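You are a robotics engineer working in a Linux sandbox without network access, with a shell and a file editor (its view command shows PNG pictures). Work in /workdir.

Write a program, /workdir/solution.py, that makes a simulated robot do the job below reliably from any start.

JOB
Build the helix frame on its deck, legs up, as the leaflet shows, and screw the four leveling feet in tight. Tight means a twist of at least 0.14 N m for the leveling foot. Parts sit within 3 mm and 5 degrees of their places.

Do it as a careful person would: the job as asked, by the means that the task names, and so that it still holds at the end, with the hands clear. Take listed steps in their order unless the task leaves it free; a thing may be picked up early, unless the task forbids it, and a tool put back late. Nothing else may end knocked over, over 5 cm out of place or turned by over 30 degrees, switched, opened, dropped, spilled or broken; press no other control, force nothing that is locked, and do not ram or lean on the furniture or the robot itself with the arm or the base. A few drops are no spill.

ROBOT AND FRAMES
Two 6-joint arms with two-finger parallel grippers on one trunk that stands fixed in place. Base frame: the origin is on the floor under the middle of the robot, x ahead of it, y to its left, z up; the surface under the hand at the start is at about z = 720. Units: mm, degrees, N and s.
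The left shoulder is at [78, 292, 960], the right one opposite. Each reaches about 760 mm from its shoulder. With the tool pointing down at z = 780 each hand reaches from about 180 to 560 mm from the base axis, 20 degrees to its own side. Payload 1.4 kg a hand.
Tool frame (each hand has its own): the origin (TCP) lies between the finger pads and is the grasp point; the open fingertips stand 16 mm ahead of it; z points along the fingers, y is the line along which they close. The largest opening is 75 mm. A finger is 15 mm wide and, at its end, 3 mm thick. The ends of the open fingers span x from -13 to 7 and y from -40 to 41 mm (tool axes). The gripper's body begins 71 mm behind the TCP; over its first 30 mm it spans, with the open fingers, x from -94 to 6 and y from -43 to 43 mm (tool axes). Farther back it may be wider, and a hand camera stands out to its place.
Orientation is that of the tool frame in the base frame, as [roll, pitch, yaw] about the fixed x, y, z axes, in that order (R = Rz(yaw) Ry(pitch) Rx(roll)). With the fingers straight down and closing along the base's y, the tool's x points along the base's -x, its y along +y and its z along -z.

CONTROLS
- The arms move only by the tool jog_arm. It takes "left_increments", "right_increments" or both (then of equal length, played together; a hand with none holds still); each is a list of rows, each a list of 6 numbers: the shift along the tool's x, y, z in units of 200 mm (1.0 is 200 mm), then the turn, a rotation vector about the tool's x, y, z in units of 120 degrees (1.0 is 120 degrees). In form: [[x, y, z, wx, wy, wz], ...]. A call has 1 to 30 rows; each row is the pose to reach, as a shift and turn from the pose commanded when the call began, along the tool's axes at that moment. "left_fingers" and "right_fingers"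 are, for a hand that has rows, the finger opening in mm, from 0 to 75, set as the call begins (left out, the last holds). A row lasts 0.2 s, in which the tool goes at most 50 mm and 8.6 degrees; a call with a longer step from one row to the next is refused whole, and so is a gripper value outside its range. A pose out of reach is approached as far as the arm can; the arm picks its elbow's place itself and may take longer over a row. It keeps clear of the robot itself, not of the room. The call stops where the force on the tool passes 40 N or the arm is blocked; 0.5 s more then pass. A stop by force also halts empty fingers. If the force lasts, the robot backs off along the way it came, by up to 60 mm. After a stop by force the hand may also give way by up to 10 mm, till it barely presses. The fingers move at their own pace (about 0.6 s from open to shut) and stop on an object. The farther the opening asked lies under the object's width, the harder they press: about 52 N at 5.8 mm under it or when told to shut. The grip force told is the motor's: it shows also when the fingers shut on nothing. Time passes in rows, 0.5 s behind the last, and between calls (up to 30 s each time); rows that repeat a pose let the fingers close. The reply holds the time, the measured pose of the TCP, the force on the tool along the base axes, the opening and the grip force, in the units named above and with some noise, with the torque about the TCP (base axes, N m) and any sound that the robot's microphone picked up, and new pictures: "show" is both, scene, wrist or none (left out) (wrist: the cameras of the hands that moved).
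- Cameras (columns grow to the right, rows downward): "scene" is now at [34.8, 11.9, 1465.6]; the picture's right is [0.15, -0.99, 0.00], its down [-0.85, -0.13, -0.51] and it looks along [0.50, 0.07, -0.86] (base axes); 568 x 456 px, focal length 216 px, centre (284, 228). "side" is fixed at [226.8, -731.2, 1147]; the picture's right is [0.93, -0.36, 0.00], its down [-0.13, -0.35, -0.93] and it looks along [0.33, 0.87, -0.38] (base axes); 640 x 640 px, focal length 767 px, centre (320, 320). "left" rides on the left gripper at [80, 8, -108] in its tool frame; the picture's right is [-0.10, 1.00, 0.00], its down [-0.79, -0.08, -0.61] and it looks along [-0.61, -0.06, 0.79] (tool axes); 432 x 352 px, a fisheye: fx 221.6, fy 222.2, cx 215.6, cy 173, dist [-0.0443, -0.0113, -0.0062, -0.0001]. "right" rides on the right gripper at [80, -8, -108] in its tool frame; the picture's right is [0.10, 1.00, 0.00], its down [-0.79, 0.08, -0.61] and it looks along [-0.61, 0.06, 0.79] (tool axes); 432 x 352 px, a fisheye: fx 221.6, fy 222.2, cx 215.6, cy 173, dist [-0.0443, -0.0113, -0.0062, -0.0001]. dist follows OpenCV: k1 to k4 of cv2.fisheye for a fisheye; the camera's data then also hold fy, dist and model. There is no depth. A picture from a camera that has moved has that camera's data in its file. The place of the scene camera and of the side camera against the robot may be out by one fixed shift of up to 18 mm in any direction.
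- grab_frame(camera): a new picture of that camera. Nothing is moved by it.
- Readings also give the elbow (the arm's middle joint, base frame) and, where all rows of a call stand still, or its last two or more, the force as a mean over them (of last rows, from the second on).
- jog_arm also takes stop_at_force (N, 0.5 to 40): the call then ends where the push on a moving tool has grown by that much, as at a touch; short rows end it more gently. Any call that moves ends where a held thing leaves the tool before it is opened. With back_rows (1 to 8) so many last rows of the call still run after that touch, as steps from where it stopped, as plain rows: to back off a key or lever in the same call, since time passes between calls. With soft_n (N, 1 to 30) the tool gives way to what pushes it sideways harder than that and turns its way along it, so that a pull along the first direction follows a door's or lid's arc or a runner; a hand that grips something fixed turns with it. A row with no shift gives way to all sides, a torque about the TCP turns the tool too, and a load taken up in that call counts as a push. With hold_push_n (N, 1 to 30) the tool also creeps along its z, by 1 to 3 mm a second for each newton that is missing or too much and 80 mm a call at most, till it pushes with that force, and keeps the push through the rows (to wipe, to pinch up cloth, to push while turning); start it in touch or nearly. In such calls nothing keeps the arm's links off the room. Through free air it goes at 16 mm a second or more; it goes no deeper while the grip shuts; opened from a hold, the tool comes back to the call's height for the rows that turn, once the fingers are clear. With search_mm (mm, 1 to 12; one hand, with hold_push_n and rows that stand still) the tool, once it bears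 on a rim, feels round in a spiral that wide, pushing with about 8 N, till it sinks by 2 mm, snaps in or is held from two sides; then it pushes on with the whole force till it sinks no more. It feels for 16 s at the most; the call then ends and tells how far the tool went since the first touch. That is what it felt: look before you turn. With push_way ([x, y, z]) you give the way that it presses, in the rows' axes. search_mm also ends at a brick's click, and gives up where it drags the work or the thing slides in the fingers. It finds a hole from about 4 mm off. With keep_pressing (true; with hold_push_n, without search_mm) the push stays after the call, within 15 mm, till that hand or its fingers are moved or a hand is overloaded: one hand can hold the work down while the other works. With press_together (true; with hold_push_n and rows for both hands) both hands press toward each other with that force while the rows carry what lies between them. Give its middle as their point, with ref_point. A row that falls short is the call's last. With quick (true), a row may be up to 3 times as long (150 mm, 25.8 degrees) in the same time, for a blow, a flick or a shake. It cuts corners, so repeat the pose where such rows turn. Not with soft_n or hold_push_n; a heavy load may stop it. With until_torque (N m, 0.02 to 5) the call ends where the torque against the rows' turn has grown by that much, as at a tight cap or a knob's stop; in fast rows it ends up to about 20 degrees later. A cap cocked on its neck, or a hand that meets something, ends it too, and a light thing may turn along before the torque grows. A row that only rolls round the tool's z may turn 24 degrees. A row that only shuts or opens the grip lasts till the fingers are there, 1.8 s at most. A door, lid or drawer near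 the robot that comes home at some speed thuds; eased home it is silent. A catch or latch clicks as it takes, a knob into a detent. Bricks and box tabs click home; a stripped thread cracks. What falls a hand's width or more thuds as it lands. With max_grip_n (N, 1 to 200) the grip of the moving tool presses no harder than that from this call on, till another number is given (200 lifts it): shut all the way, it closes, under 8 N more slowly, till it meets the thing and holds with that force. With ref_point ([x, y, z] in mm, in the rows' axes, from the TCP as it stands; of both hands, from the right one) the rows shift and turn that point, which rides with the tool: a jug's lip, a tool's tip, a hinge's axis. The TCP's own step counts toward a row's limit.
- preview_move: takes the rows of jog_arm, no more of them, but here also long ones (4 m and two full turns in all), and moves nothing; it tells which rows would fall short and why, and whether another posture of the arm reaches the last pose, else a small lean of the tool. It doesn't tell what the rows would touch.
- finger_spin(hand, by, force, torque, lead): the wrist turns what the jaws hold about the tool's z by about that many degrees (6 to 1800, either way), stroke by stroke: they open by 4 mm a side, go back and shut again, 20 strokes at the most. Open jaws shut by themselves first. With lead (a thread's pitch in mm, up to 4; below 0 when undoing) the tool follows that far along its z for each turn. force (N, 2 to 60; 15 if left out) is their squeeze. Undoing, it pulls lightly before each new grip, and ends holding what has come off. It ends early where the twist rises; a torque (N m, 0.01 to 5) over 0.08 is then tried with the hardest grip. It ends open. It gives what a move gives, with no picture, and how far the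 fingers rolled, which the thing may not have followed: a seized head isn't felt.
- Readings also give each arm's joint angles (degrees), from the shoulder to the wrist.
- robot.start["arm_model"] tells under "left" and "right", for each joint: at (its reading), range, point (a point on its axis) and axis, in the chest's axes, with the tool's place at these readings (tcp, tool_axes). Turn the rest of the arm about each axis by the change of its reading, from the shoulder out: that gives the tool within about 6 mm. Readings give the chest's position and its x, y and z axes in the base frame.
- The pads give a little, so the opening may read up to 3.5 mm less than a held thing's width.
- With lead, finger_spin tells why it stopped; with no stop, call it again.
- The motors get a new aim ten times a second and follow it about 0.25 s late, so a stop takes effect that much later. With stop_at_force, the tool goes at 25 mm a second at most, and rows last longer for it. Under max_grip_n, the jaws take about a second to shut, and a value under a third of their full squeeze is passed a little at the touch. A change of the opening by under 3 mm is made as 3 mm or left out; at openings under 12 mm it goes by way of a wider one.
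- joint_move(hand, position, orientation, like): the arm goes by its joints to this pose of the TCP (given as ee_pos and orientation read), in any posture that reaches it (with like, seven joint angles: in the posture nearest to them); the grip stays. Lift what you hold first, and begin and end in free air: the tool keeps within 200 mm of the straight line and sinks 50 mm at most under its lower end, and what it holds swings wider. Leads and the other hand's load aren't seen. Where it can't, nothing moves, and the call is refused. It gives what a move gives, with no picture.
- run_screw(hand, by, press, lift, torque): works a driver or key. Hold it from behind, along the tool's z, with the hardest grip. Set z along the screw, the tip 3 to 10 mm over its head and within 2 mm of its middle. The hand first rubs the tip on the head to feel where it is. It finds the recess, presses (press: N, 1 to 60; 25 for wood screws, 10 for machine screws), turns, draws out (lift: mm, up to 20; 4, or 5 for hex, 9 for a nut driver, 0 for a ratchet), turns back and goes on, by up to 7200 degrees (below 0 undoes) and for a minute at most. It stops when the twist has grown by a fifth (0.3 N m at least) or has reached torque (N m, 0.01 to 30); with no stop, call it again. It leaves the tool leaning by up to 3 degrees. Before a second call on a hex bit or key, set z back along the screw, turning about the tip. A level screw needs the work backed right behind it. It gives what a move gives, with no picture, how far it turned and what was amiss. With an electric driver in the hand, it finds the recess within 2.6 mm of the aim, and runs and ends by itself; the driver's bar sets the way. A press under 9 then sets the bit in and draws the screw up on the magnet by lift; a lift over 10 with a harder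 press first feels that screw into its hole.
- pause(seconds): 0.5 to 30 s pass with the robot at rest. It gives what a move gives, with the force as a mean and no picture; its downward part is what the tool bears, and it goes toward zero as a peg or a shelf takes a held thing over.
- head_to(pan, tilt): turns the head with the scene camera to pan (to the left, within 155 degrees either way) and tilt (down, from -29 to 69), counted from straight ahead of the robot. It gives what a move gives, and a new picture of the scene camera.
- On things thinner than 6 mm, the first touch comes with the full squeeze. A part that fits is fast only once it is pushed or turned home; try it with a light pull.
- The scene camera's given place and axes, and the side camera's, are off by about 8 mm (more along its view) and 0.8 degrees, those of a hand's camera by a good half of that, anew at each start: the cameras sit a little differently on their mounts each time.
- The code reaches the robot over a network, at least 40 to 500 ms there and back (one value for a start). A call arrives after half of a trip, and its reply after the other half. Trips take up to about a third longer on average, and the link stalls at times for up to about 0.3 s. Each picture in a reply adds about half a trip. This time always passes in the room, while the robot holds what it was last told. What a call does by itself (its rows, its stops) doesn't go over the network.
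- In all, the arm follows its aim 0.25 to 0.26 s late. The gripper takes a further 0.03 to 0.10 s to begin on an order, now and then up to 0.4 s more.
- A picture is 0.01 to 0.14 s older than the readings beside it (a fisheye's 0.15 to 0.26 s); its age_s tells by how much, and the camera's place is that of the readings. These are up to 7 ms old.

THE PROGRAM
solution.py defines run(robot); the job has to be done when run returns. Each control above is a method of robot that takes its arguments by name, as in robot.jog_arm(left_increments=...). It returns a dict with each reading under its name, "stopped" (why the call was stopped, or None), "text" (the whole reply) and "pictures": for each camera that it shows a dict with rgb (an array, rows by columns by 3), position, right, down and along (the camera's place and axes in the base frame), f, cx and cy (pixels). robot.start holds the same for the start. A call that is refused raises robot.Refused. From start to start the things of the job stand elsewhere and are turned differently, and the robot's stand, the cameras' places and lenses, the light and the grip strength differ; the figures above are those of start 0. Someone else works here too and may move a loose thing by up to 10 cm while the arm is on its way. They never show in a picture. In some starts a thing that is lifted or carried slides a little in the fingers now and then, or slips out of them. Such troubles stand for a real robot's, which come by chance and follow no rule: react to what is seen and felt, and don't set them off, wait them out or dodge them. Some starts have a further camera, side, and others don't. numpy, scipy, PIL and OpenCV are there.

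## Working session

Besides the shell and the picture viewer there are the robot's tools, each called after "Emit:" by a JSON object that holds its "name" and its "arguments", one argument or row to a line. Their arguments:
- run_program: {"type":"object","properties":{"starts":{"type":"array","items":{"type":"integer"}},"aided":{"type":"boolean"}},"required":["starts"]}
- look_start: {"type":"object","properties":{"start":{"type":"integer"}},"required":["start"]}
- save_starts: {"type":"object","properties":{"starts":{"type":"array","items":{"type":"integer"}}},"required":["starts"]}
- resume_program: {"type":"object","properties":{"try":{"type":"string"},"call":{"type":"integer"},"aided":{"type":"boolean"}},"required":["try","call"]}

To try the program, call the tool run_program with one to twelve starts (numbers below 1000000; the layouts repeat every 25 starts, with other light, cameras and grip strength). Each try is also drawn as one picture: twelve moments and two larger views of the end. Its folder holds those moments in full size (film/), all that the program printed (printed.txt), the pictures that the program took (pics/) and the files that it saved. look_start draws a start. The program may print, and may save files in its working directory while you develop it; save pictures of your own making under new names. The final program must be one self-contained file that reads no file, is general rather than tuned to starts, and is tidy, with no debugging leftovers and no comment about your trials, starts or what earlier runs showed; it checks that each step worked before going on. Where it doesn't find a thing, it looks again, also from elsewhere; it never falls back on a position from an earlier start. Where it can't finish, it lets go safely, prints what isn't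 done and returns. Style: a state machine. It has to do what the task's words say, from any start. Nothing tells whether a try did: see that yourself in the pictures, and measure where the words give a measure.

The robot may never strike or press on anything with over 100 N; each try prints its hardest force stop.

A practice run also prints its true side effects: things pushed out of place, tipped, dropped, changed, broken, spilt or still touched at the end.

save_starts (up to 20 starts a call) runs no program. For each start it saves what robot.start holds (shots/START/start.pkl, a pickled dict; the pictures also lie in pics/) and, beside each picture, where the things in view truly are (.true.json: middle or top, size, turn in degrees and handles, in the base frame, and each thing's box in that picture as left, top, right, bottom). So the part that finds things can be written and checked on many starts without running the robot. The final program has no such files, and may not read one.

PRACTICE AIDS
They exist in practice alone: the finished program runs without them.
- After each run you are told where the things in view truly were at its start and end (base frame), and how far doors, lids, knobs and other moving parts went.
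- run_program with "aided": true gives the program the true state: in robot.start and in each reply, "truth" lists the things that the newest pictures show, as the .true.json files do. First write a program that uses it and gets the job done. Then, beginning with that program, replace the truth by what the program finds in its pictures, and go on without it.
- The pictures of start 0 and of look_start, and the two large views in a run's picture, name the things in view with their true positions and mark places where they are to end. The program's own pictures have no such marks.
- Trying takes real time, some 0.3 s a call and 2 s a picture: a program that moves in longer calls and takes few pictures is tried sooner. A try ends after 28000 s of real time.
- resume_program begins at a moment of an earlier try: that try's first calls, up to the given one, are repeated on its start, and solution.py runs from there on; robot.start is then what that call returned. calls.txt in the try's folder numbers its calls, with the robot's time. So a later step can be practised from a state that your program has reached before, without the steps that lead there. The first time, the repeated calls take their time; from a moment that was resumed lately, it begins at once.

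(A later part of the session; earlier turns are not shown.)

```bash
cd /workdir/dev; cat src/00*.py src/10*.py src/20*.py src/25*.py
```

```text
import collections
import functools
import itertools
import math

import cv2
import numpy as np
from scipy import ndimage
from scipy.spatial import cKDTree, distance
from scipy.spatial.transform import Rotation

# ---------------------------------------------------------------- geometry

EX, EY, EZ = np.eye(3)


def rot(vector):
    """Rotation matrix of a rotation vector given in degrees."""
    return cv2.Rodrigues(np.radians(np.asarray(vector, float)))[0]


def rotvec(matrix):
    """Rotation vector, in degrees, of a rotation matrix."""
    m = matrix
    v = np.array([m[2, 1] - m[1, 2], m[0, 2] - m[2, 0], m[1, 0] - m[0, 1]]) / 2
    sine, cosine = norm(v), (np.trace(m) - 1) / 2
    if sine < 1e-6:
        return np.degrees(v if cosine > 0 else cv2.Rodrigues(np.ascontiguousarray(m))[0].ravel())
    return v / sine * math.degrees(math.atan2(sine, cosine))


def from_euler(angles):
    return rot(angles[2] * EZ) @ rot(angles[1] * EY) @ rot(angles[0] * EX)


def to_euler(m):
    return np.degrees([math.atan2(m[2, 1], m[2, 2]), -math.asin(np.clip(m[2, 0], -1, 1)), math.atan2(m[1, 0], m[0, 0])])


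def norm(v):
    return math.sqrt(float(np.dot(v, v)))


def unit(v):
    return np.asarray(v, float) / (norm(v) + 1e-12)


def rigid(matrix=None, place=(0, 0, 0)):
    pose = np.eye(4)
    if matrix is not None:
        pose[:3, :3] = matrix
    pose[:3, 3] = place
    return pose


def shift(x=0.0, y=0.0, z=0.0):
    return rigid(None, (x, y, z))


def turn(x=0.0, y=0.0, z=0.0):
    return rigid(rot((x, y, z)))


def planar(x, y, z, yaw):
    return rigid(rot((0, 0, yaw)), (x, y, z))


def twist(six):
    return rigid(rot(six[3:6]), six[:3])


def inv(pose):
    return rigid(pose[:3, :3].T, -pose[:3, :3].T @ pose[:3, 3])


def carry(pose, points):
    return np.asarray(points, float) @ pose[:3, :3].T + pose[:3, 3]


def gap(start, goal):
    """Shift and turn from one pose to another, along the axes that both are given in."""
    return np.r_[goal[:3, 3] - start[:3, 3], rotvec(goal[:3, :3] @ start[:3, :3].T)]


def nudge(pose, six):
    """The pose shifted, and turned about its own origin, along the outer axes."""
    return rigid(rot(six[3:6]) @ pose[:3, :3], pose[:3, 3] + six[:3])


def between(start, goal, share):
    return nudge(start, gap(start, goal) * share)


def yaw_of(pose):
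    return math.degrees(math.atan2(pose[1, 0], pose[0, 0]))


def wrap(angle, period=360.0):
    return (angle + period / 2) % period - period / 2


def carry_all(poses, points):
    """The points under each of many poses."""
    return points @ np.swapaxes(poses[..., :3, :3], -1, -2) + poses[..., None, :3, 3]


def aligned(pose, axis):
    """The pose, turned the shortest way till its z lies along axis."""
    hinge = np.cross(pose[:3, 2], axis)
    angle = math.degrees(math.atan2(norm(hinge), pose[:3, 2] @ axis))
    return nudge(pose, np.r_[0, 0, 0, (unit(hinge) if norm(hinge) > 1e-6 else pose[:3, 0]) * angle])


def down(place, yaw=0.0, tilt=0.0):
    """A tool pose with the fingers pointing down, tilted about their closing line."""
    return rigid(rot((0, 0, yaw)) @ rot((0, 180 - tilt, 0)), place)


def square_up(matrix):
    u, _, vt = np.linalg.svd(np.asarray(matrix, float))
    return u @ vt
# ---------------------------------------------------------------- shapes

ORANGE = (0.8, 0.0, -0.6)  # colour directions in which a top face stands out
LIGHT = (0.45, 0.8, 0.4)


def box(x, y, z):
    return [[min(x), min(y), min(z)], [max(x), max(y), max(z)]]


def corners(block):
    return np.array(list(itertools.product(*np.transpose(block))), float)


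def span(middle, size):
    return middle - size / 2, middle + size / 2


def within(points, boxes, margin=0.0):
    if not len(boxes):
        return np.zeros(len(points), bool)
    p = points[:, None]
    return ((p > boxes[:, 0] - margin) & (p < boxes[:, 1] + margin)).all(2).any(1)


class Shape:
    """A body made of boxes less holes, with points spread along its outer edges."""

    black = False

    def __init__(self, boxes, holes=(), step=4.0, tint=LIGHT, keep=None, extras=()):
        self.boxes = np.array(boxes, float).reshape(-1, 2, 3)
        self.blocks = np.array([corners(block) for block in [*boxes, *extras]])
        self.holes = np.array(holes, float).reshape(-1, 2, 3)
        found = [np.zeros((0, 12))]
        for low, high in [*self.boxes, *self.holes]:
            for axis in range(3):
                found += self._edges_along(low, high, axis, step)
        rows = np.unique(np.vstack(found).round(3), axis=0)
        if keep is not None:
            rows = rows[keep(rows[:, :3], rows[:, 3:6], rows[:, 6:9])]
        self.points, self.along, self.face, self.flank = (rows[:, i:i + 3] for i in (0, 3, 6, 9))
        self.tint = np.broadcast_to(tint(self.points) if callable(tint) else tint, self.points.shape)
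        self.signed = self.face[:, 2] > 0.5
        self.whole = self
        self.skin = np.vstack([np.linspace(a, b, 2 + int(norm(b - a) / 15)) for block in self.blocks
                               for a, b in itertools.combinations(block, 2) if (a != b).sum() == 1])

    def solid(self, points):
        return within(points, self.boxes) & ~within(points, self.holes)

    def _edges_along(self, low, high, axis, step):
        """Rows of point, direction and the normals of both faces; a top face comes first."""
        a, b = [i for i in (2, 1, 0) if i != axis]
        eye = np.eye(3)
        length = high[axis] - low[axis]
        count = max(1, round(length / step))
        signs = list(itertools.product((1, -1), repeat=2))
        out = []
        for at_a, at_b in itertools.product((low[a], high[a]), (low[b], high[b])):
            p = np.zeros((count, 3))
            p[:, axis] = low[axis] + (np.arange(count) + 0.5) * length / count
            p[:, a], p[:, b] = at_a, at_b
            filled = np.array([self.solid(p + 0.05 * (i * eye[a] + j * eye[b])) for i, j in signs])
            for (i, j), here in zip(signs, filled):
                q = p[here & (filled.sum(0) == 1)]
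                out.append(np.hstack([q, np.tile([*eye[axis], *(-i * eye[a]), *(-j * eye[b])], (len(q), 1))]))
        return out

    def hides(self, eye, points):
        """Which points lie behind this body as seen from eye, all in its own frame."""
        ray = points - eye
        reach = np.linalg.norm(ray, axis=1)
        ray = ray / reach[:, None]
        ray[abs(ray) < 1e-9] = 1e-9

        def crossing(boxes, grow):
            t0 = (boxes[:, 0] - grow - eye) / ray[:, None]
            t1 = (boxes[:, 1] + grow - eye) / ray[:, None]
            return np.minimum(t0, t1).max(2), np.maximum(t0, t1).min(2)

        enter, leave = crossing(self.boxes, -0.1)
        leave = np.minimum(leave, reach[:, None] - 0.5)
        hit = (enter < leave) & (leave > 0)
        if len(self.holes):
            h_in, h_out = crossing(self.holes, 0.1)
            hit &= ~((h_in[:, None] <= enter[..., None]) & (h_out[:, None] >= leave[..., None])).any(2)
        return hit.any(1)


class Outline:
    """Edge points given one by one: each on the rim of a face, with the flank pointing off it."""

    def __init__(self, points, along, face, flank, tint, black=False):
        self.points = np.asarray(points, float)
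        self.along, self.face, self.flank, self.tint = (
            np.broadcast_to(np.asarray(a, float), self.points.shape) for a in (along, face, flank, tint))
        self.signed = np.ones(len(self.points), bool)
        self.black = black

    @staticmethod
    def hides(eye, points):
        return np.zeros(len(points), bool)
# ---------------------------------------------------------------- the parts of the kit

TABLE = 720.0
DECK_TOP = 9.0
FRAME_TOP = DECK_TOP + 40
LONG_ROWS, CROSS_ROWS = (-105.0, 0.0, 105.0), (-135.0, 0.0, 135.0)
POCKETS = [(x, y) for x in (-118.0, 118.0) for y in (-88.0, 88.0)]
LEG_HEIGHT, LEG_WIDTH = 100.0, 24.0
JOIST_WIDTH = 9.0
RACK_FLOOR = 6.0
HEAD, HEAD_RADIUS, STUD, STUD_RADIUS = 13.5, 15.0, 12.0, 4.0  # a foot's origin is the middle of its head
THREAD = 5.0  # how high a foot stands over its seat before it is turned


def top_edges(points, along, face):
    return face[:, 2] > 0.5


def make_deck():
    boxes = [box(span(0, 330), span(0, 270), (0, DECK_TOP))]
    for i, j in itertools.product((1, -1), repeat=2):
        boxes += [box((i * 96.5, i * 105.5), (j * 66.5, j * 99), (DECK_TOP, 41)),
                  box((i * 105.5, i * 129), (j * 66.5, j * 75.5), (DECK_TOP, 41))]
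    slots = [box(span(x, 30.4), span(y, 9.3), (-1, DECK_TOP + 0.01)) for x in (-60, 60) for y in LONG_ROWS]
    return Shape(boxes, slots, 3.0, lambda p: np.where(p[:, 2:] < 20, ORANGE, (0, 0.6, 0.8)), top_edges)


def make_joist(long):
    """A joist along x, with the origin in the middle of its top. Among other wood only its top shows well."""
    thick = span(0, JOIST_WIDTH)
    if long:
        boxes = [box(span(0, 320), thick, (-40, 0))] + [box(span(x, 30), thick, (-47, -40)) for x in (-60, 60)]
        notches = [box(span(x, 9.6), (-6, 6), (-20, 1)) for x in CROSS_ROWS]
    else:
        boxes = [box(span(0, 260), thick, (-40, 0))]
        notches = [box(span(x, 9.6), (-6, 6), (-41, -20)) for x in LONG_ROWS]
    joist = Shape(boxes, notches, 3.0, keep=lambda points, along, face: points[:, 2] > -0.1)
    joist.whole = Shape(boxes, notches, 3.0)
    return joist


DECK = make_deck()
LONG_JOIST, CROSS_JOIST = make_joist(True), make_joist(False)
LEG = Shape([box(span(0, LEG_WIDTH), span(0, LEG_WIDTH), (-LEG_HEIGHT, 0))], step=2.5)
FOOT = Shape([box(span(0, a), span(0, b), span(0, HEAD)) for a, b in ((30, 12), (23, 23), (12, 30))]
             + [box(span(0, 2 * STUD_RADIUS), span(0, 2 * STUD_RADIUS), (-HEAD / 2 - STUD, 0))],
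             keep=lambda p, along, face: np.zeros(len(p), bool))
JOIST_RACK = Shape([box(span(0, 340), span(0, 250), (0, RACK_FLOOR))], step=5.0, tint=ORANGE, keep=top_edges,
                   extras=[box(span(x, 20), span(0, 250), (0, 28)) for x in (-90, 90)])
LEG_RACK = Shape([box(span(0, 280), span(0, 200), (0, RACK_FLOOR)),
                  box(span(0, 260), span(-50, 50), (RACK_FLOOR, 22)),
                  box(span(0, 260), span(50, 24), (RACK_FLOOR, 22))],
                 step=4.0, tint=lambda p: np.where(p[:, 2:] < 10, ORANGE, LIGHT), keep=top_edges)
JOIST_BERTHS = [("long joist" if i < 3 else "cross joist", shift(0, 42 * i - 105, 55)) for i in range(6)]
LEG_BERTHS = [shift(x, -50, RACK_FLOOR + LEG_HEIGHT) for x in (-105, -35, 35, 105)]

# ---------------------------------------------------------------- the gripper

FINGER_Z = [-52, -45, -30, -15, -10, -5, 5, 14]
FINGER_THICKNESS = [23.85, 21.3, 15.0, 8.65, 7.0, 6.2, 4.4, 2.75]
FINGER_FRONT = 6.5


def make_finger(side):
    """What the hand's camera sees of a finger's outline, with the pad at y = 0."""
    z = np.arange(13.5, -52, -1.5)
    outer = np.c_[z * 0 + FINGER_FRONT, side * np.interp(z, FINGER_Z, FINGER_THICKNESS), z]
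    back = np.linspace((-12.7, 0, 6), (-27.8, 0, -16), 22)
    tip = np.linspace((FINGER_FRONT, side * 0.6, 14.6), (FINGER_FRONT, side * 1.4, 14.6), 3)
    lines = [(outer, EX, side * EY), (back, -side * EY, (-0.82, 0, 0.57)), (tip, EX, EZ)]
    along = np.vstack([np.gradient(line, axis=0) for line, _, _ in lines])
    face, flank = (np.vstack([np.tile(entry[i], (len(entry[0]), 1)) for entry in lines]) for i in (1, 2))
    along /= np.linalg.norm(along, axis=1)[:, None]
    return Outline(np.vstack([outer, back, tip]), along, face, flank, (-0.7, -0.55, -0.4), black=True)


FINGERS = {side: make_finger(side) for side in (1, -1)}


def make_hand_points():
    """Points on the surface of one finger (pad at y = 0, outer side toward +y) and of the body."""
    z = np.array([16, 12, 7, 2, -4, -10, -17, -24, -31, -38, -44, -50, -60, -70])
    back = np.interp(z, [-70, -60, -48, -42, -30, -16, 6, 16], [-55, -102, -102, -80, -55, -33, -15, -8])
    thick = np.interp(z, FINGER_Z, FINGER_THICKNESS)
    finger = [(x, y, h) for h, b, t in zip(z, back, thick)
              for x in np.linspace(7, b, 2 + int((7 - b) / 10)) for y in np.linspace(0, t, 2 + int(t / 10))]
    body = [(x, y, h) for x in np.linspace(-94, 6, 6) for y in np.linspace(-46, 46, 6) for h in (-71, -100)]
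    camera = [(x, y, h) for x in (72, 90, 108) for y in (-24, 0, 24) for h in (-98, -132)]
    stalk = [(x, 0, -116) for x in (10, 30, 50)]
    wrist = [(-44 + 32 * math.cos(a), 32 * math.sin(a), h) for a in np.arange(8) * math.pi / 4
             for h in (-125, -155, -190)]
    return np.array(finger, float), np.array(body + camera + stalk + wrist, float)


FINGER_POINTS, BODY_POINTS = make_hand_points()


def hand_points(opening):
    finger = FINGER_POINTS + (0, opening / 2, 0)
    return np.vstack([finger, finger * (1, -1, 1), BODY_POINTS])


def mask_hand(view, tool, opening):
    """Takes the hand that carries the camera out of the usable part of its picture."""
    mask = np.zeros(view.usable.shape, np.uint8)
    finger = FINGER_POINTS + (0, opening / 2, 0)
    body = np.array([(x, y, z) for x in (8, -94) for y in np.linspace(-52, 52, 5) for z in (-64, -150)])
    for points in (finger, finger * (1, -1, 1), body):
        pixels = view.pixels(carry(tool, points))
        cv2.fillConvexPoly(mask, cv2.convexHull(np.rint(pixels).astype(np.int32)), 1)
    view.open = view.inside & (cv2.dilate(mask, np.ones((5, 5), np.uint8)) == 0)
    view.usable = view.usable & view.open


def mask_arm(view, joints, tool, opening):
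    """Takes an arm that stands between the camera and the table out of the usable part of a picture."""
    limbs = np.vstack([np.linspace(a, b, 12) for a, b in zip(joints[:4], joints[1:5])])
    hand = carry(tool, hand_points(opening))
    points = carry(inv(view.pose), np.vstack([limbs, hand]))
    radii = np.r_[np.full(len(limbs), 50), np.where(hand_points(opening)[:, 2] > -65, 5, 14)]
    mask = np.zeros(view.usable.shape, np.uint8)
    for point, pixel, radius in zip(points, view.project(points), radii):
        if point[2] > 30:
            cv2.circle(mask, tuple(int(v) for v in pixel), math.ceil(view.focal[0] * radius / point[2]), 1, -1)
    view.usable, view.open = view.usable & (mask == 0), view.open & (mask == 0)cat: 'src/00*.py': No such file or directory
```

```bash
cd /workdir/dev; cat src/30*.py src/40*.py
```

```text
# ---------------------------------------------------------------- pictures

class View:
    """One picture with its lens and the camera pose that came with it."""

    def __init__(self, picture):
        self.rgb = np.asarray(picture["rgb"])
        self.image = cv2.GaussianBlur(self.rgb.astype(np.float32), (0, 0), 0.6)
        self.focal = np.array([picture["f"], picture.get("fy", picture["f"])], float)
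        self.centre = np.array([picture["cx"], picture["cy"]], float)
        self.dist = picture.get("dist")
        axes = np.array([picture["right"], picture["down"], picture["along"]], float).T
        self.given = rigid(square_up(axes), picture["position"])
        self.pose = self.given
        self.inside = np.zeros(self.rgb.shape[:2], bool)
        self.inside[3:-3, 3:-3] = True
        if self.dist is not None:
            rows, columns = np.indices(self.inside.shape)
            self.inside &= np.hypot(columns - self.centre[0], rows - self.centre[1]) < 0.95 * self.focal[0]
        self.usable = self.open = self.inside & ~self._robot()

    def _robot(self):
        """The robot's large black parts, and the black corners of a fisheye picture."""
        top = self.image.max(2)
        chroma = top - self.image.min(2)
        white = np.percentile(top, 90)
        dark = ((top < 0.42 * white) & (chroma < 0.3 * top + 4)).astype(np.uint8)
        dark = cv2.morphologyEx(dark, cv2.MORPH_OPEN, np.ones((2, 2), np.uint8))
        _, labels, stats, _ = cv2.connectedComponentsWithStats(dark)
        large = stats[:, cv2.CC_STAT_AREA] > 2500
        large[0] = False
        return cv2.dilate(large[labels].astype(np.uint8), np.ones((7, 7), np.uint8)) > 0

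    def _bend(self, angle):
        t = angle * angle
        k = self.dist
        return angle * (1 + t * (k[0] + t * (k[1] + t * (k[2] + t * k[3]))))

    def project(self, points):
        """Pixels of points given in the camera's frame."""
        xy, z = points[..., :2], points[..., 2:]
        if self.dist is None:
            return xy / np.maximum(z, 1.0) * self.focal + self.centre
        radius = np.linalg.norm(xy, axis=-1, keepdims=True) + 1e-9
        angle = np.arctan2(radius, z)
        bent = self._bend(np.minimum(angle, 1.3)) + np.maximum(angle - 1.3, 0)
        return xy * bent / radius * self.focal + self.centre

    def rays(self, pixels):
        """Unit directions of pixels, in the camera's frame."""
        xy = (np.asarray(pixels, float) - self.centre) / self.focal
        radius = np.linalg.norm(xy, axis=-1, keepdims=True) + 1e-9
        angle = np.arctan(radius)
        if self.dist is not None:
            grid = np.linspace(0, 1.3, 400)
            angle = np.interp(radius, self._bend(grid), grid)
        return np.concatenate([xy / radius * np.sin(angle), np.cos(angle)], -1)

    def pixels(self, points):
        """Pixels of points given in the base frame."""
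        return self.project(carry(inv(self.pose), points))

    def on_level(self, pixels, z):
        """Where the rays of these pixels meet the level z."""
        ray = self.rays(pixels) @ self.pose[:3, :3].T
        eye = self.pose[:3, 3]
        return eye + ray * (z - eye[2]) / np.minimum(ray[..., 2:], -1e-3)

    def sample(self, pixels, image=None):
        image = self.image if image is None else image
        flat = np.asarray(pixels, np.float32).reshape(-1, 2)
        padded = np.zeros((-(-max(len(flat), 1) // 512) * 512, 2), np.float32)
        padded[:len(flat)] = flat
        out = cv2.remap(image, padded.reshape(-1, 512, 2), None, cv2.INTER_LINEAR, borderMode=cv2.BORDER_REPLICATE)
        return out.reshape(-1, *image.shape[2:])[:len(flat)].reshape(*np.shape(pixels)[:-1], *image.shape[2:])

    def clear(self, pixels, mask=None):
        mask = self.usable if mask is None else mask
        p = np.rint(pixels).astype(int)
        inside = (p >= 0).all(-1) & (p[..., 0] < mask.shape[1]) & (p[..., 1] < mask.shape[0])
        return inside & mask[p[..., 1].clip(0, mask.shape[0] - 1), p[..., 0].clip(0, mask.shape[1] - 1)]


# ---------------------------------------------------------------- fitting shapes to edges

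class Trace:
    """The edge points of one shape that a view shows, and where the picture has them."""

    def __init__(self, view, bodies, index):
        shape, pose = bodies[index][:2]
        self.view, self.index, self.pose = view, index, pose
        self.weight = bodies[index][2]
        eye = inv(pose)[:3, 3]
        sight = eye - shape.points
        sight /= np.linalg.norm(sight, axis=1)[:, None]
        face, flank = (sight * shape.face).sum(1), (sight * shape.flank).sum(1)
        pixels = view.project(carry(pose, shape.points))
        self.mask = view.inside if shape.black else view.usable
        pick = np.flatnonzero(((face > 0.1) | (flank > 0.1)) & view.clear(pixels, self.mask))
        for other, other_pose, _ in bodies:
            if len(pick) and not shape.black:
                into = inv(other_pose) @ pose
                pick = pick[~other.hides(carry(into, eye), carry(into, shape.points[pick]))]
        points = shape.points[pick]
        tangent = view.project(carry(pose, points + shape.along[pick])) - pixels[pick]
        scale = np.linalg.norm(tangent, axis=1) + 1e-9
        tangent /= scale[:, None]
        normal = tangent[:, ::-1] * (1, -1)
        outward = ((view.project(carry(pose, points + shape.flank[pick])) - pixels[pick]) * normal).sum(1)
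        self.normal = normal * np.where(outward < 0, -1, 1)[:, None]
        self.tangent, self.points, self.pick, self.shape = tangent, points, pick, shape
        self.signed = shape.signed[pick] & ((face[pick] > 0.1) | shape.black)
        self.tint = shape.tint[pick]
        self.trust = np.where(self.signed, 1.0, 0.5) * np.clip(scale / 0.7, 0.15, 1.0)
        self.start = pixels[pick]

    def scan(self, reach):
        """Edge strength along each point's normal, in steps of half a pixel."""
        steps = np.arange(-2 * reach - 2, 2 * reach + 3) / 2
        line = self.start[:, None] + steps[:, None] * self.normal[:, None]
        profile = sum(self.view.sample(line + side * self.tangent[:, None]) for side in (-1.2, 0, 1.2)) / 3
        drop = (profile[:, :-2] - profile[:, 2:]) / (profile[:, 1:-1].mean(2, keepdims=True) + 25)
        raw = profile[:, :-2] - profile[:, 2:]
        signed = self.signed[:, None]
        self.sharp = np.where(signed, (raw * self.tint[:, None]).sum(2), np.linalg.norm(raw, axis=2))
        self.strength = np.where(signed, (drop * self.tint[:, None]).sum(2), np.linalg.norm(drop, axis=2))
        self.strength = np.maximum(self.strength, 0) * self.view.clear(line[:, 1:-1], self.mask)
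        self.steps = steps[1:-1]

    def match(self, reach):
        """Picks the likeliest edge within reach pixels of each point."""
        self.scan(reach)
        s = self.sharp
        peak = (s[:, 1:-1] >= s[:, :-2]) & (s[:, 1:-1] > s[:, 2:])
        strength = np.minimum(self.strength[:, 1:-1], 0.25) * peak
        best = (strength * np.exp(-0.5 * (self.steps[1:-1] / (0.7 * reach)) ** 2)).argmax(1)
        rows = np.arange(len(s))
        a, b, c = (s[rows, best + i] for i in range(3))
        self.offset = self.steps[best + 1] + 0.25 * (a - c) / np.minimum(a - 2 * b + c, -1e-6)
        self.quality = np.clip((strength[rows, best] - 0.025) / 0.1, 0, 1)
        self.offset[self.quality == 0] = 0

    def sensitivity(self):
        """Pixels that each point moves along its normal as the shape shifts and turns (mm, degrees)."""
        seen = carry(self.pose, self.points)
        slope = np.array([((self.view.project(seen + 0.01 * axis) - self.start) * self.normal).sum(1) / 0.01
                          for axis in np.eye(3)]).T
        return np.hstack([slope, np.radians(np.cross(seen - self.pose[:3, 3], slope))])


class Fit:
    """Fits parameters so that shapes lie on the edges that one or more views show.

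    layout(x) gives, for each view, a list of (shape, pose in the camera's frame, weight); a
    shape of weight 0 only hides others. sigma is how far each parameter is likely to be from 0.
    """

    def __init__(self, views, layout, sigma, start=None):
        self.views, self.layout = views, layout
        self.sigma = np.array(sigma, float)
        self.x = np.zeros(len(sigma)) if start is None else np.array(start, float)
        self.motions = None

    def _trace(self):
        self.traces = [(v, Trace(view, bodies, i))
                       for v, (view, bodies) in enumerate(zip(self.views, self.layout(self.x)))
                       for i, body in enumerate(bodies) if body[2] > 0]

    def _jacobian(self):
        if self.motions is None:
            scenes = [self.layout(self.x + step) for step in np.eye(len(self.x)) * 0.01]
            self.motions = [np.array([gap(t.pose, scene[v][t.index][1]) for scene in scenes]).T / 0.01
                            for v, t in self.traces]
        return np.vstack([t.sensitivity() @ motion for (_, t), motion in zip(self.traces, self.motions)])

    def _joined(self, name):
        return np.concatenate([getattr(t, name) for _, t in self.traces])

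    def refine(self, reaches=(6, 4, 3, 2, 2)):
        self.motions = None
        for reach in reaches:
            self._trace()
            for _, trace in self.traces:
                trace.match(reach)
            jacobian, offset = self._jacobian(), self._joined("offset")
            base = np.concatenate([t.quality * t.trust * t.weight for _, t in self.traces])
            step = np.zeros(len(self.x))
            for width in np.geomspace(0.6 * reach, 0.22 * reach, 5):
                weight = base / (1 + ((offset - jacobian @ step) / width) ** 2) ** 2
                self.normal = jacobian.T @ (jacobian * weight[:, None]) + np.diag(self.sigma ** -2)
                step = np.linalg.solve(self.normal, jacobian.T @ (weight * offset) - self.x / self.sigma ** 2)
            self.x = self.x + step
            rest = np.split(offset - jacobian @ step, np.cumsum([len(t.points) for _, t in self.traces])[:-1])
            for (_, trace), residual in zip(self.traces, rest):
                trace.residual = residual
                trace.good = (abs(residual) < 0.8) & (trace.quality > 0.15)
        self.spread = np.sqrt(np.diag(np.linalg.inv(self.normal)))
        return self

    def support(self, index=None, view=None):
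        """The share of the visible edge that was found where it should be, and its amount."""
        chosen = [t for v, t in self.traces if index in (None, t.index) and view in (None, v)]
        found = sum((t.trust * t.good).sum() for t in chosen)
        return found / (sum(t.trust.sum() for t in chosen) + 1e-6), found

    def search(self, scale=1.0, reach=24, seeds=3, draws=1500):
        """Looks for the best fit within about scale times sigma of the present parameters."""
        self._trace()
        for _, trace in self.traces:
            trace.scan(reach)
        trust = np.concatenate([t.trust * t.weight for _, t in self.traces]).astype(np.float32)
        if len(trust) < 10:
            return self.refine((2,))
        strength = np.minimum(self._joined("strength"), 0.15)
        jacobian = (2 * self._jacobian()).astype(np.float32)
        rng = np.random.default_rng(0)
        few = rng.permutation(len(trust))[:400]
        strength, jacobian, trust = strength[few], jacobian[few], trust[few]
        rows, middle = np.arange(len(few))[:, None], strength.shape[1] // 2
        sigma = self.sigma * scale

        def scores(steps, blur):
            table = ndimage.gaussian_filter1d(ndimage.maximum_filter1d(strength, int(blur) + 1), blur, mode="constant")
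            table[:, [0, -1]] = 0
            at = np.rint(jacobian @ steps.T.astype(np.float32) + middle).astype(int).clip(0, 2 * middle)
            return trust @ table[rows, at] / trust.sum() - 0.0005 * ((steps / sigma) ** 2).sum(1)

        steps = rng.normal(size=(draws, len(sigma))) * sigma
        steps[0] = 0
        for blur in (6.0, 4.0, 3.0, 2.0):
            steps = steps[np.argsort(-scores(steps, blur))[:draws // 25]]
            shape = np.linalg.inv(jacobian.T @ jacobian / (len(few) * blur ** 2) + np.diag(sigma ** -2.0))
            jitter = rng.normal(size=(len(steps) * 24, len(sigma))) @ np.linalg.cholesky(shape).T * 0.6
            steps = np.vstack([steps, np.repeat(steps, 24, axis=0) + jitter])
        starts = []
        for step in steps[np.argsort(-scores(steps, 2.0))]:
            if all(np.std(jacobian @ (step - other)) > 5 for other in starts):
                starts.append(step)
            if len(starts) == seeds:
                break
        origin, results = self.x, []
        for step in starts:
            self.x = origin + step
            share, amount = self.refine((5, 3, 2)).support()
            results.append((share * amount ** 0.5, self.x))
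        self.x = max(results, key=lambda result: result[0])[1]
        return self.refine((3, 2, 2))
# ---------------------------------------------------------------- arm kinematics

JOINTS = [0, 1, 3, 4, 5, 6]  # of the seven readings, those that belong to real joints


class Chain:
    """Kinematics of one arm: a turning base, three hinges in one plane and a two-axis wrist."""

    def __init__(self, model, chest):
        self.at = np.array(model["at"])[JOINTS]
        self.axes = np.array([unit(model["axis"][i]) for i in JOINTS])
        self.points = np.array(model["point"])[JOINTS] + chest
        self.limits = np.array(model["range"])[JOINTS]
        self.home = rigid(square_up(np.array(model["tool_axes"]).T), np.array(model["tcp"]) + chest)
        self.sign = round(self.axes[0, 2])
        tool, points, _ = self.links([0, 0, 90, 0, 90, 0])
        self.base = np.array([*points[0, :2], points[1, 2]])
        self.shoulder = points[1, 0] - points[0, 0]
        self.upper = points[2, 2] - points[1, 2]
        fore = points[3] - points[2]
        self.fore, self.crook = norm(fore), math.degrees(math.atan2(fore[2], fore[0]))
        self.wrist = points[4, 0] - points[3, 0]
        self.centre = carry(inv(tool), [points[4, 0], points[3, 1], points[3, 2]])

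    def links(self, angles):
        """The tool's pose, and a point and the axis of each joint."""
        pose, points, axes = np.eye(4), [], []
        for point, axis, angle in zip(self.points, self.axes, np.asarray(angles) - self.at):
            points.append(carry(pose, point))
            axes.append(pose[:3, :3] @ axis)
            matrix = rot(axis * angle)
            pose = pose @ rigid(matrix, point - matrix @ point)
        return pose @ self.home, np.array(points), np.array(axes)

    def pose(self, angles):
        return self.links(angles)[0]

    def jacobian(self, angles):
        tool, points, axes = self.links(angles)
        return np.vstack([np.radians(np.cross(axes, tool[:3, 3] - points)).T, axes.T])

    def sharpen(self, angles, pose):
        """The coarsely rounded joint readings, refined by the tool's pose as read."""
        jacobian = self.jacobian(angles)
        return angles + np.linalg.solve(jacobian.T @ jacobian + np.eye(6), jacobian.T @ gap(self.pose(angles), pose))

    def weight(self, angles):
        """Roughly the torque, in N m, that the arm's own weight puts on each joint."""
        tool, points, axes = self.links(angles)
        centres = np.array([points[0], (points[1] + points[2]) / 2, (points[2] + points[3]) / 2,
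                            (points[3] + points[4]) / 2, points[5], carry(tool, (-44, 0, -85))])
        mass = np.triu(np.tile([0, 1.5, 1.0, 0.45, 0.4, 0.6], (6, 1)))
        lever = mass @ centres - mass.sum(1)[:, None] * points
        return 9.81e-3 * (lever[:, 0] * axes[:, 1] - lever[:, 1] * axes[:, 0])

    def solve(self, poses):
        """Joint angles for tool poses, and the length of arm that is left to stretch."""
        x, y, z = np.moveaxis(poses[..., :3, :3] @ self.centre + poses[..., :3, 3] - self.base, -1, 0)
        swing = np.arctan2(y, x)
        c, s = np.cos(swing)[..., None], np.sin(swing)[..., None]
        ahead, aside = c * poses[..., 0, :3] + s * poses[..., 1, :3], c * poses[..., 1, :3] - s * poses[..., 0, :3]
        dip = np.arctan2(-poses[..., 2, 2], ahead[..., 2])
        side = np.arcsin(np.clip(aside[..., 2], -1, 1))
        roll = np.arctan2(aside[..., 0], aside[..., 1])
        out = np.hypot(x, y) - self.shoulder - self.wrist * np.cos(dip)
        up = z + self.wrist * np.sin(dip)
        stretch = np.hypot(out, up)
        cosine = (stretch ** 2 - self.upper ** 2 - self.fore ** 2) / (2 * self.upper * self.fore)
        bend = np.arccos(np.clip(cosine, -1, 1))
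        lean = np.arctan2(out, up) - np.arctan2(self.fore * np.sin(bend), self.upper + self.fore * np.cos(bend))
        angles = np.stack([self.sign * swing, lean, bend, dip - lean - bend, -self.sign * side, self.sign * roll], -1)
        return np.degrees(angles) + (0, 0, self.crook, 90 - self.crook, 90, 0), self.upper + self.fore - stretch

    def room(self, angles, spare):
        """How far, roughly in degrees, a posture is from limits and awkward ones (below 0: out of reach)."""
        ends = np.minimum(angles - self.limits[:, 0], self.limits[:, 1] - angles).min(-1)
        return np.minimum(np.minimum(ends, spare / 2), 72 - abs(angles[..., 4] - 90))
```

```bash
cd /workdir/dev; cat src/50*.py src/55*.py src/60*.py
```

```text
# ---------------------------------------------------------------- what is known about the scene

HANDS = ("left", "right")
BASES = ("deck", "joist rack", "leg rack")
SAG = np.array([0, 0.08, 0.05, 0.7, 0.3, 0.3])  # degrees that each joint yields per N m, unseen by its motor
PLAY = np.array([0.9, 0.9, 0.9, 0.25, 0.25, 0.25])  # error of the tool's pose that is new at each place
DOUBTS = {
    **{(hand, key): sigma for hand in HANDS for key, sigma in (
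        ("zero", [1.0, 1.2, 1.2, 2.4, 1.8, 1.8]), ("sag", [0, 0.08, 0.15, 0.3, 0.3, 0.3]), ("base", [10, 6, 4]),
        ("mount", [4, 4, 4.5, 0.3, 0.3, 0.3]), ("play", PLAY))},
    "scene": [8, 8, 8, 0.6, 0.6, 0.6],
    **{base: [0, 0, 0] for base in BASES},
}


class Item:
    """A shape with its pose in a parent frame: the deck, a rack or a hand."""

    def __init__(self, kind, shape, parent, pose):
        self.kind, self.shape, self.parent, self.pose = kind, shape, parent, pose
        self.seat = None  # the seat on the deck that it stands in
        self.width = 0.0  # the opening at which the fingers took it
        self.views = []
        self.done = self.lost = False


class World:
    """A Kalman filter over the arms' errors, the cameras' mounts and the places of deck and racks."""

    def __init__(self, start):
        ends = np.cumsum([len(sigma) for sigma in DOUBTS.values()])
        self.slots = {key: slice(end - len(sigma), end) for (key, sigma), end in zip(DOUBTS.items(), ends)}
        self.mean = np.zeros(ends[-1])
        self.cov = np.diag(np.concatenate(list(DOUBTS.values())) ** 2)
        self.chains = {hand: Chain(start["arm_model"][hand], np.array(start["chest position"])) for hand in HANDS}
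        self.angles, self.openings, self.items = {}, {}, []
        self.read(start)
        self.mounts = {hand: inv(self.chains[hand].pose(self.angles[hand])) @ View(start["pictures"][hand]).given
                       for hand in HANDS}
        self.scene_camera = View(start["pictures"]["scene"]).given

    def read(self, reply):
        for hand in HANDS:
            angles = self.chains[hand].sharpen(np.array(reply[hand + "_joint angles"])[JOINTS],
                                               rigid(from_euler(reply[hand + "_orientation"]), reply[hand + "_ee_pos"]))
            kept = math.exp(-norm(angles - self.angles.get(hand, angles)) / 15)
            at = self.slots[hand, "play"]
            self.mean[at] *= kept
            self.cov[at] *= kept
            self.cov[:, at] *= kept
            self.cov[at, at] += np.diag(PLAY ** 2 * (1.03 - kept ** 2))
            self.angles[hand], self.openings[hand] = angles, reply[hand + "_opening"]

    def place(self, base, pose, sigma=(10, 10, 2)):
        at = self.slots[base]
        self.mean[at] = pose[0, 3], pose[1, 3], yaw_of(pose)
        self.cov[at] = self.cov[:, at] = 0
        self.loosen(base, sigma)

    def loosen(self, base, sigma):
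        self.cov[self.slots[base], self.slots[base]] += np.diag(np.square(sigma, dtype=float))

    def _bent(self, hand, angles, state):
        sag = (SAG + state[self.slots[hand, "sag"]]) * self.chains[hand].weight(angles)
        return state[self.slots[hand, "zero"]] + sag

    def _offset(self, hand, state):
        return state[self.slots[hand, "play"]] + np.r_[state[self.slots[hand, "base"]], 0, 0, 0]

    def tool(self, hand, angles=None, state=None):
        """The true pose of the tool at these readings."""
        angles = self.angles[hand] if angles is None else angles
        state = self.mean if state is None else state
        return nudge(self.chains[hand].pose(angles + self._bent(hand, angles, state)), self._offset(hand, state))

    def joints(self, hand):
        return self.chains[hand].links(self.angles[hand])[1] + self.mean[self.slots[hand, "base"]]

    def held(self, hand):
        return next((item for item in self.items if item.parent == hand), None)

    def _solved(self, hand, poses):
        offset, poses = self._offset(hand, self.mean), np.array(poses)
        poses[..., :3, :3] = rot(-offset[3:]) @ poses[..., :3, :3]
        poses[..., :3, 3] -= offset[:3]
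        return self.chains[hand].solve(poses)

    def readings(self, hand, pose):
        """The joint readings at which the tool truly has this pose."""
        angles = self._solved(hand, pose)[0]
        return angles - self._bent(hand, angles, self.mean)

    def room(self, hand, poses):
        """How easily the arm reaches each of these poses (below 0: not at all)."""
        angles, spare = self._solved(hand, poses)
        angles = angles - self.mean[self.slots[hand, "zero"]]
        chain = self.chains[hand]
        return np.minimum(chain.room(angles, spare), angles[..., 2] - chain.crook - 12)

    def frame(self, name, state=None):
        state = self.mean if state is None else state
        if name in HANDS:
            return self.tool(name, state=state)
        if name in BASES:
            x, y, yaw = state[self.slots[name]]
            return planar(x, y, TABLE, yaw)
        if name == "scene camera":
            return nudge(self.scene_camera, state[self.slots["scene"]])
        if name == "table":
            return shift(z=TABLE)
        hand = name.split()[0]
        return self.tool(hand, state=state) @ nudge(self.mounts[hand], state[self.slots[hand, "mount"]])

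    def pose(self, item):
        return self.frame(item.parent) @ item.pose

    def attach(self, item, parent):
        item.pose, item.parent = inv(self.frame(parent)) @ self.pose(item), parent

    def view(self, reply, camera):
        view = View(reply["pictures"][camera])
        view.camera = camera
        if camera == "scene":
            self.scene_camera = view.given
        view.pose = self.frame(camera + " camera")
        for hand in HANDS:
            if hand == camera:
                mask_hand(view, self.tool(hand), self.openings[hand])
            else:
                mask_arm(view, self.joints(hand), self.tool(hand), self.openings[hand])
        return view

    def _sensitivity(self, names):
        """How the named frames shift and turn with the state."""
        blocks = []
        for name in names:
            block, pose, owner = np.zeros((6, len(self.mean))), self.frame(name), name.replace(" camera", "")
            for key, at in self.slots.items():
                if owner in (key, key[0]):
                    for i in range(at.start, at.stop):
                        state = self.mean.copy()
                        state[i] += 0.01
                        block[:, i] = gap(pose, self.frame(name, state)) / 0.01
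            blocks.append(block)
        return np.vstack(blocks)

    def _cast(self, view, free):
        """The items that matter in a view, each with the shape to trace and the weight of its edges."""
        cast = []
        for item in self.items:
            points = carry(self.pose(item), item.shape.skin)
            if item in free or not item.lost and view.clear(view.pixels(points), view.inside).any():
                near = view.camera == "scene" or np.linalg.norm(points - view.pose[:3, 3], axis=1).min() < 330
                weight = 1.0 if item in free or item.parent == "deck" else 0.5 * near * (item.parent in BASES)
                shape = item.shape if item.parent in BASES else item.shape.whole
                cast.append((item, shape, weight * (len(shape.points) > 0)))
        if view.camera in HANDS and not self.held(view.camera) and self.openings[view.camera] > 15:
            cast += [(Item("finger", finger, view.camera, shift(y=side * self.openings[view.camera] / 2)), finger, 0.3)
                     for side, finger in FINGERS.items()]
        return cast

    def observe(self, views, free=None, wide=False):
        """Fits all that the views show. free maps items to how far their own poses may be off.

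        Returns the fit, with share[item] and amount[item]; the estimate changes only if it is sound.
        """
        free = free or {}
        casts = [self._cast(view, free) for view in views]
        names = sorted({view.camera + " camera" for view in views} | {role[0].parent for cast in casts for role in cast})
        poses = [self.frame(name) for name in names]
        link = self._sensitivity(names)
        variance, modes = np.linalg.eigh(link @ self.cov @ link.T)
        modes, variance = modes[:, variance > 1e-5], variance[variance > 1e-5]
        count, root = len(variance), modes * np.sqrt(variance)

        def own_pose(item, x):
            if item not in free:
                return item.pose
            at = count + 6 * list(free).index(item)
            return item.pose @ twist(x[at:at + 6] * free[item])

        def layout(x):
            frames = dict(zip(names, map(nudge, poses, (root @ x[:count]).reshape(-1, 6))))
            eyes = [inv(frames[view.camera + " camera"]) for view in views]
            return [[(shape, eye @ frames[item.parent] @ own_pose(item, x), weight) for item, shape, weight in cast]
                    for eye, cast in zip(eyes, casts)]

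        fit = Fit(views, layout, np.ones(count + 6 * len(free)))
        if wide or fit.refine().support(view=0)[0] < 0.72:
            fit.x[:] = 0
            fit.search(1.3, 30 if wide else 16)
        share, amount = fit.support(view=0)
        fit.sound = share > 0.55 and amount > 60
        fit.share, fit.amount = {}, {}
        for item in self.items:
            traces = [t for v, t in fit.traces if casts[v][t.index][0] is item]
            fit.amount[item] = sum((t.trust * t.good).sum() for t in traces)
            fit.share[item] = fit.amount[item] / (sum(t.trust.sum() for t in traces) + 1e-6)
        if fit.sound:
            gain = self.cov @ link.T @ modes / np.sqrt(variance)
            self.mean += gain @ fit.x[:count]
            self.cov += gain @ (np.linalg.inv(fit.normal)[:count, :count] - np.eye(count)) @ gain.T
            for item, pose in [(item, own_pose(item, fit.x)) for item in free]:
                item.pose = pose if fit.share[item] > 0.4 else item.pose
            for view in views:
                view.pose = self.frame(view.camera + " camera")
        return fit
# ---------------------------------------------------------------- finding things in the scene picture

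CELL = 4.0
GRID = np.stack(np.meshgrid(np.arange(120, 900, CELL), np.arange(-720, 720, CELL), indexing="ij"), -1)
OUTLINES = {"deck": (330, 270), "joist rack": (340, 250), "leg rack": (280, 200)}


def top_view(view, z):
    """The picture as from straight above the level z, with grey things made grey."""
    pixels = view.pixels(np.dstack([GRID, np.full(GRID.shape[:2], z)]))
    image = view.sample(pixels) + 1.0
    middle = image[(abs(GRID[..., 0] - 620) < 270) & (abs(GRID[..., 1]) < 420)]
    middle = middle[middle.sum(1) > 0.6 * np.median(middle.sum(1))]
    warmth = middle[:, 0] / middle[:, 2]
    return image / np.median(middle[warmth < np.percentile(warmth, 45)], axis=0), view.clear(pixels)


def woodiness(image):
    return np.clip(((image[..., 0] - image[..., 2]) / image.sum(2) - 0.05) / 0.07, 0, 1).astype(np.float32)


def rectangles(wood, size, count):
    """The poses at which a rectangle of this size best covers wood and little of what is round it."""
    offsets = np.stack(np.meshgrid(*[np.arange(-58, 59) * CELL] * 2, indexing="ij"), -1)
    yaws, scores = np.arange(-90, 90, 5), []
    for yaw in yaws:
        outside = (abs(offsets @ rot((0, 0, yaw))[:2, :2]) - np.array(size) / 2).max(2)
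        inner, ring = outside < 0, (outside >= 0) & (outside < 14)
        kernel = (inner / inner.sum() - 0.7 * ring / ring.sum()).astype(np.float32)
        scores.append(cv2.filter2D(wood, -1, kernel, borderType=cv2.BORDER_CONSTANT))
    scores, found = np.array(scores), []
    for _ in range(count):
        k, i, j = np.unravel_index(scores.argmax(), scores.shape)
        found.append(planar(*GRID[i, j], TABLE, yaws[k]))
        scores[np.ix_(abs(wrap(yaws - yaws[k], 180)) < 25, abs(GRID[:, 0, 0] - GRID[i, j, 0]) < 35,
                      abs(GRID[0, :, 1] - GRID[i, j, 1]) < 35)] = -1
    return found


def locate(view, base, items):
    """The pose of the deck or a rack that carries these items, and how well it fits."""
    image, _ = top_view(view, TABLE + 12)
    eye, best = inv(view.pose), (0.0, None)
    for guess in rectangles(woodiness(image), OUTLINES[base], 9):
        for start in (guess, guess @ turn(z=180))[:1 if base == "deck" else 2]:
            def place(x):
                return start @ planar(x[0], x[1], x[2], x[3])

            def layout(x):
                return [[(item.shape, eye @ place(x) @ item.pose, 1.0) for item in items]]

            fit = Fit([view], layout, [14, 14, 4, 3]).search(reach=14, seeds=2, draws=600)
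            share, amount = fit.support()
            inner = [t.good.mean() for _, t in fit.traces if len(t.good) > 20]
            score = min(share, np.mean(inner or [0])) * min(1.0, amount / 60)
            if score > best[0]:
                best = score, place(fit.x)
    return best[1], best[0]


def table_edge(view, deck):
    """How far ahead of the robot the table begins, in front of the deck."""
    image, clear = top_view(view, TABLE)
    corners = carry(deck, [(x, y, 0) for x in (-165, 165) for y in (-135, 135)])
    near = int((corners[:, 0].min() - 14 - GRID[0, 0, 0]) / CELL)
    columns = abs(GRID[0, :, 1] - deck[1, 3]) < 110
    strip = np.median(image[near::-1, columns], axis=1)
    level = np.median(strip[:3], axis=0)
    other = (abs(np.log(strip / level)).max(1) > 0.3) | ~clear[near::-1, columns].any(1)
    return GRID[near, 0, 0] - CELL * (other.argmax() if other.any() else near) + CELL / 2
# ---------------------------------------------------------------- moving an arm

SHAKE = np.array([0.3, 1.2, -1.1, 1.0, 0.6, 0.7])  # a swing, in degrees, that just frees each joint from its friction
DRAG = np.array([0.25, 0.9, 0.3, 0.55, 0.5, 0.35])  # how far friction holds each joint behind its aim
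CALM = [*np.linspace(1.6, 0.6, 13), 0]  # swings that die away


class Arm:
    """Sends rows to one arm, and keeps track of the joint angles that its motors aim at."""

    def __init__(self, robot, world, hand):
        self.robot, self.world, self.hand = robot, world, hand
        self.chain = world.chains[hand]
        self.aim, self.sure = world.angles[hand], False
        self.droop = np.array([0, -0.08, -0.25, 0.15, 0, 0])
        self.reply = robot.start

    @property
    def angles(self):
        return self.world.angles[self.hand]

    @property
    def tool(self):
        return self.world.tool(self.hand)

    @property
    def opening(self):
        return self.world.openings[self.hand]

    def take(self, reply):
        self.reply = reply
        self.world.read(reply)
        if reply["stopped"]:
            self.aim, self.sure = self.angles, False
        return reply

    def jump(self, angles):
        """A move by the joints in free air, after which the aim is known exactly."""
        pose = self.chain.pose(angles)
        reply = self.robot.joint_move(hand=self.hand, position=pose[:3, 3].tolist(),
                                      orientation=to_euler(pose[:3, :3]).tolist(), like=np.insert(angles, 2, 0).tolist())
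        self.aim, self.sure = angles, True
        return self.take(reply)

    def rows(self, aims):
        back = inv(self.chain.pose(self.aim))
        steps = [back @ self.chain.pose(aim) for aim in aims]
        return [[*(step[:3, 3] / 200).tolist(), *(rotvec(step[:3, :3]) / 120).tolist()] for step in steps]

    def spaced(self, aims, most):
        """The aims, with more between them wherever a step would exceed most (mm, degrees)."""
        out, last = [], self.aim
        for aim in aims:
            for count in itertools.count(1):
                poses = [self.chain.pose(q) for q in np.linspace(last, aim, count + 1)]
                steps = np.array([gap(a, b) for a, b in zip(poses, poses[1:])]).reshape(-1, 2, 3)
                if (np.linalg.norm(steps, axis=2) < most).all():
                    break
            out += list(np.linspace(last, aim, count + 1)[1:])
            last = aim
        return out

    def play(self, aims, fingers=None, show=False, **options):
        aims = self.spaced(aims, (44, 20 if options.get("quick") else 8.2))
        if fingers is not None:
            options[self.hand + "_fingers"] = float(fingers)
        for first in range(0, len(aims), 30):
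            part = aims[first:first + 30]
            if show and first + 30 >= len(aims):
                options["show"] = "wrist"
            options[self.hand + "_increments"] = self.rows(part)
            reply = self.robot.jog_arm(**options)
            self.aim = part[-1]
            if self.take(reply)["stopped"]:
                break
        return self.reply

    def aims(self, poses):
        return [self.world.readings(self.hand, pose) + self.droop for pose in poses]

    def shaken(self, poses, sizes=1.2):
        """Aims that swing about these poses, so that friction leaves no joint behind."""
        sizes = np.broadcast_to(sizes, len(poses)) * (-1) ** np.arange(len(poses))
        return [aim + SHAKE * size for aim, size in zip(self.aims(poses), sizes)]

    def led(self, poses):
        """Aims that run ahead of these poses by as much as friction holds each joint back."""
        aims = np.array(self.aims(poses))
        return list(aims + DRAG * np.tanh(np.gradient(aims, axis=0) / 0.15))

    def line(self, goal, step=12.0, start=None):
        """An even number of poses along the straight way from the tool, or from start, to goal."""
        start = self.tool if start is None else start
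        way = gap(start, goal)
        count = 2 * max(1, math.ceil(max(norm(way[:3]) / step, norm(way[3:]) / 5) / 2))
        return [nudge(start, way * (k + 1) / count) for k in range(count)]

    def slide(self, goal, step=8.0, **options):
        """Goes straight to a pose, shaking itself free of friction, and stands still there."""
        line = self.line(goal, step)
        return self.play(self.shaken(line + [goal] * 2, [1.2] * len(line) + [0, 0]), **options)

    def settle(self, goal, step=6.0, **options):
        """Goes straight to a pose in free air, comes to rest on it, and learns how far the arm droops there."""
        line = self.line(goal, step) if norm(gap(self.tool, goal)[:3]) > step else []
        reply = self.play(self.shaken(line + [goal] * len(CALM), [1.2] * len(line) + CALM), **options)
        miss = self.world.readings(self.hand, goal) - self.angles
        if abs(miss).max() < 1.0:
            self.droop = self.droop + 0.35 * miss
        return reply

    def relax(self):
        """Takes the aim back to where the tool is, so that it neither pushes nor pulls."""
        return self.play(self.shaken([self.tool] * 5, [1.2, 1.0, 0.8, 0.6, 0]))

    def grip(self, opening, **options):
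        return self.play([self.aim] * 3, fingers=opening, **options)

    def torque(self, point):
        """The torque, in N m, that acts on the tool about the plumb line through a point."""
        lever = (self.tool[:3, 3] - point) / 1000
        return self.reply[self.hand + "_torque"][2] + np.cross(lever, self.reply[self.hand + "_contact_force"])[2]
```

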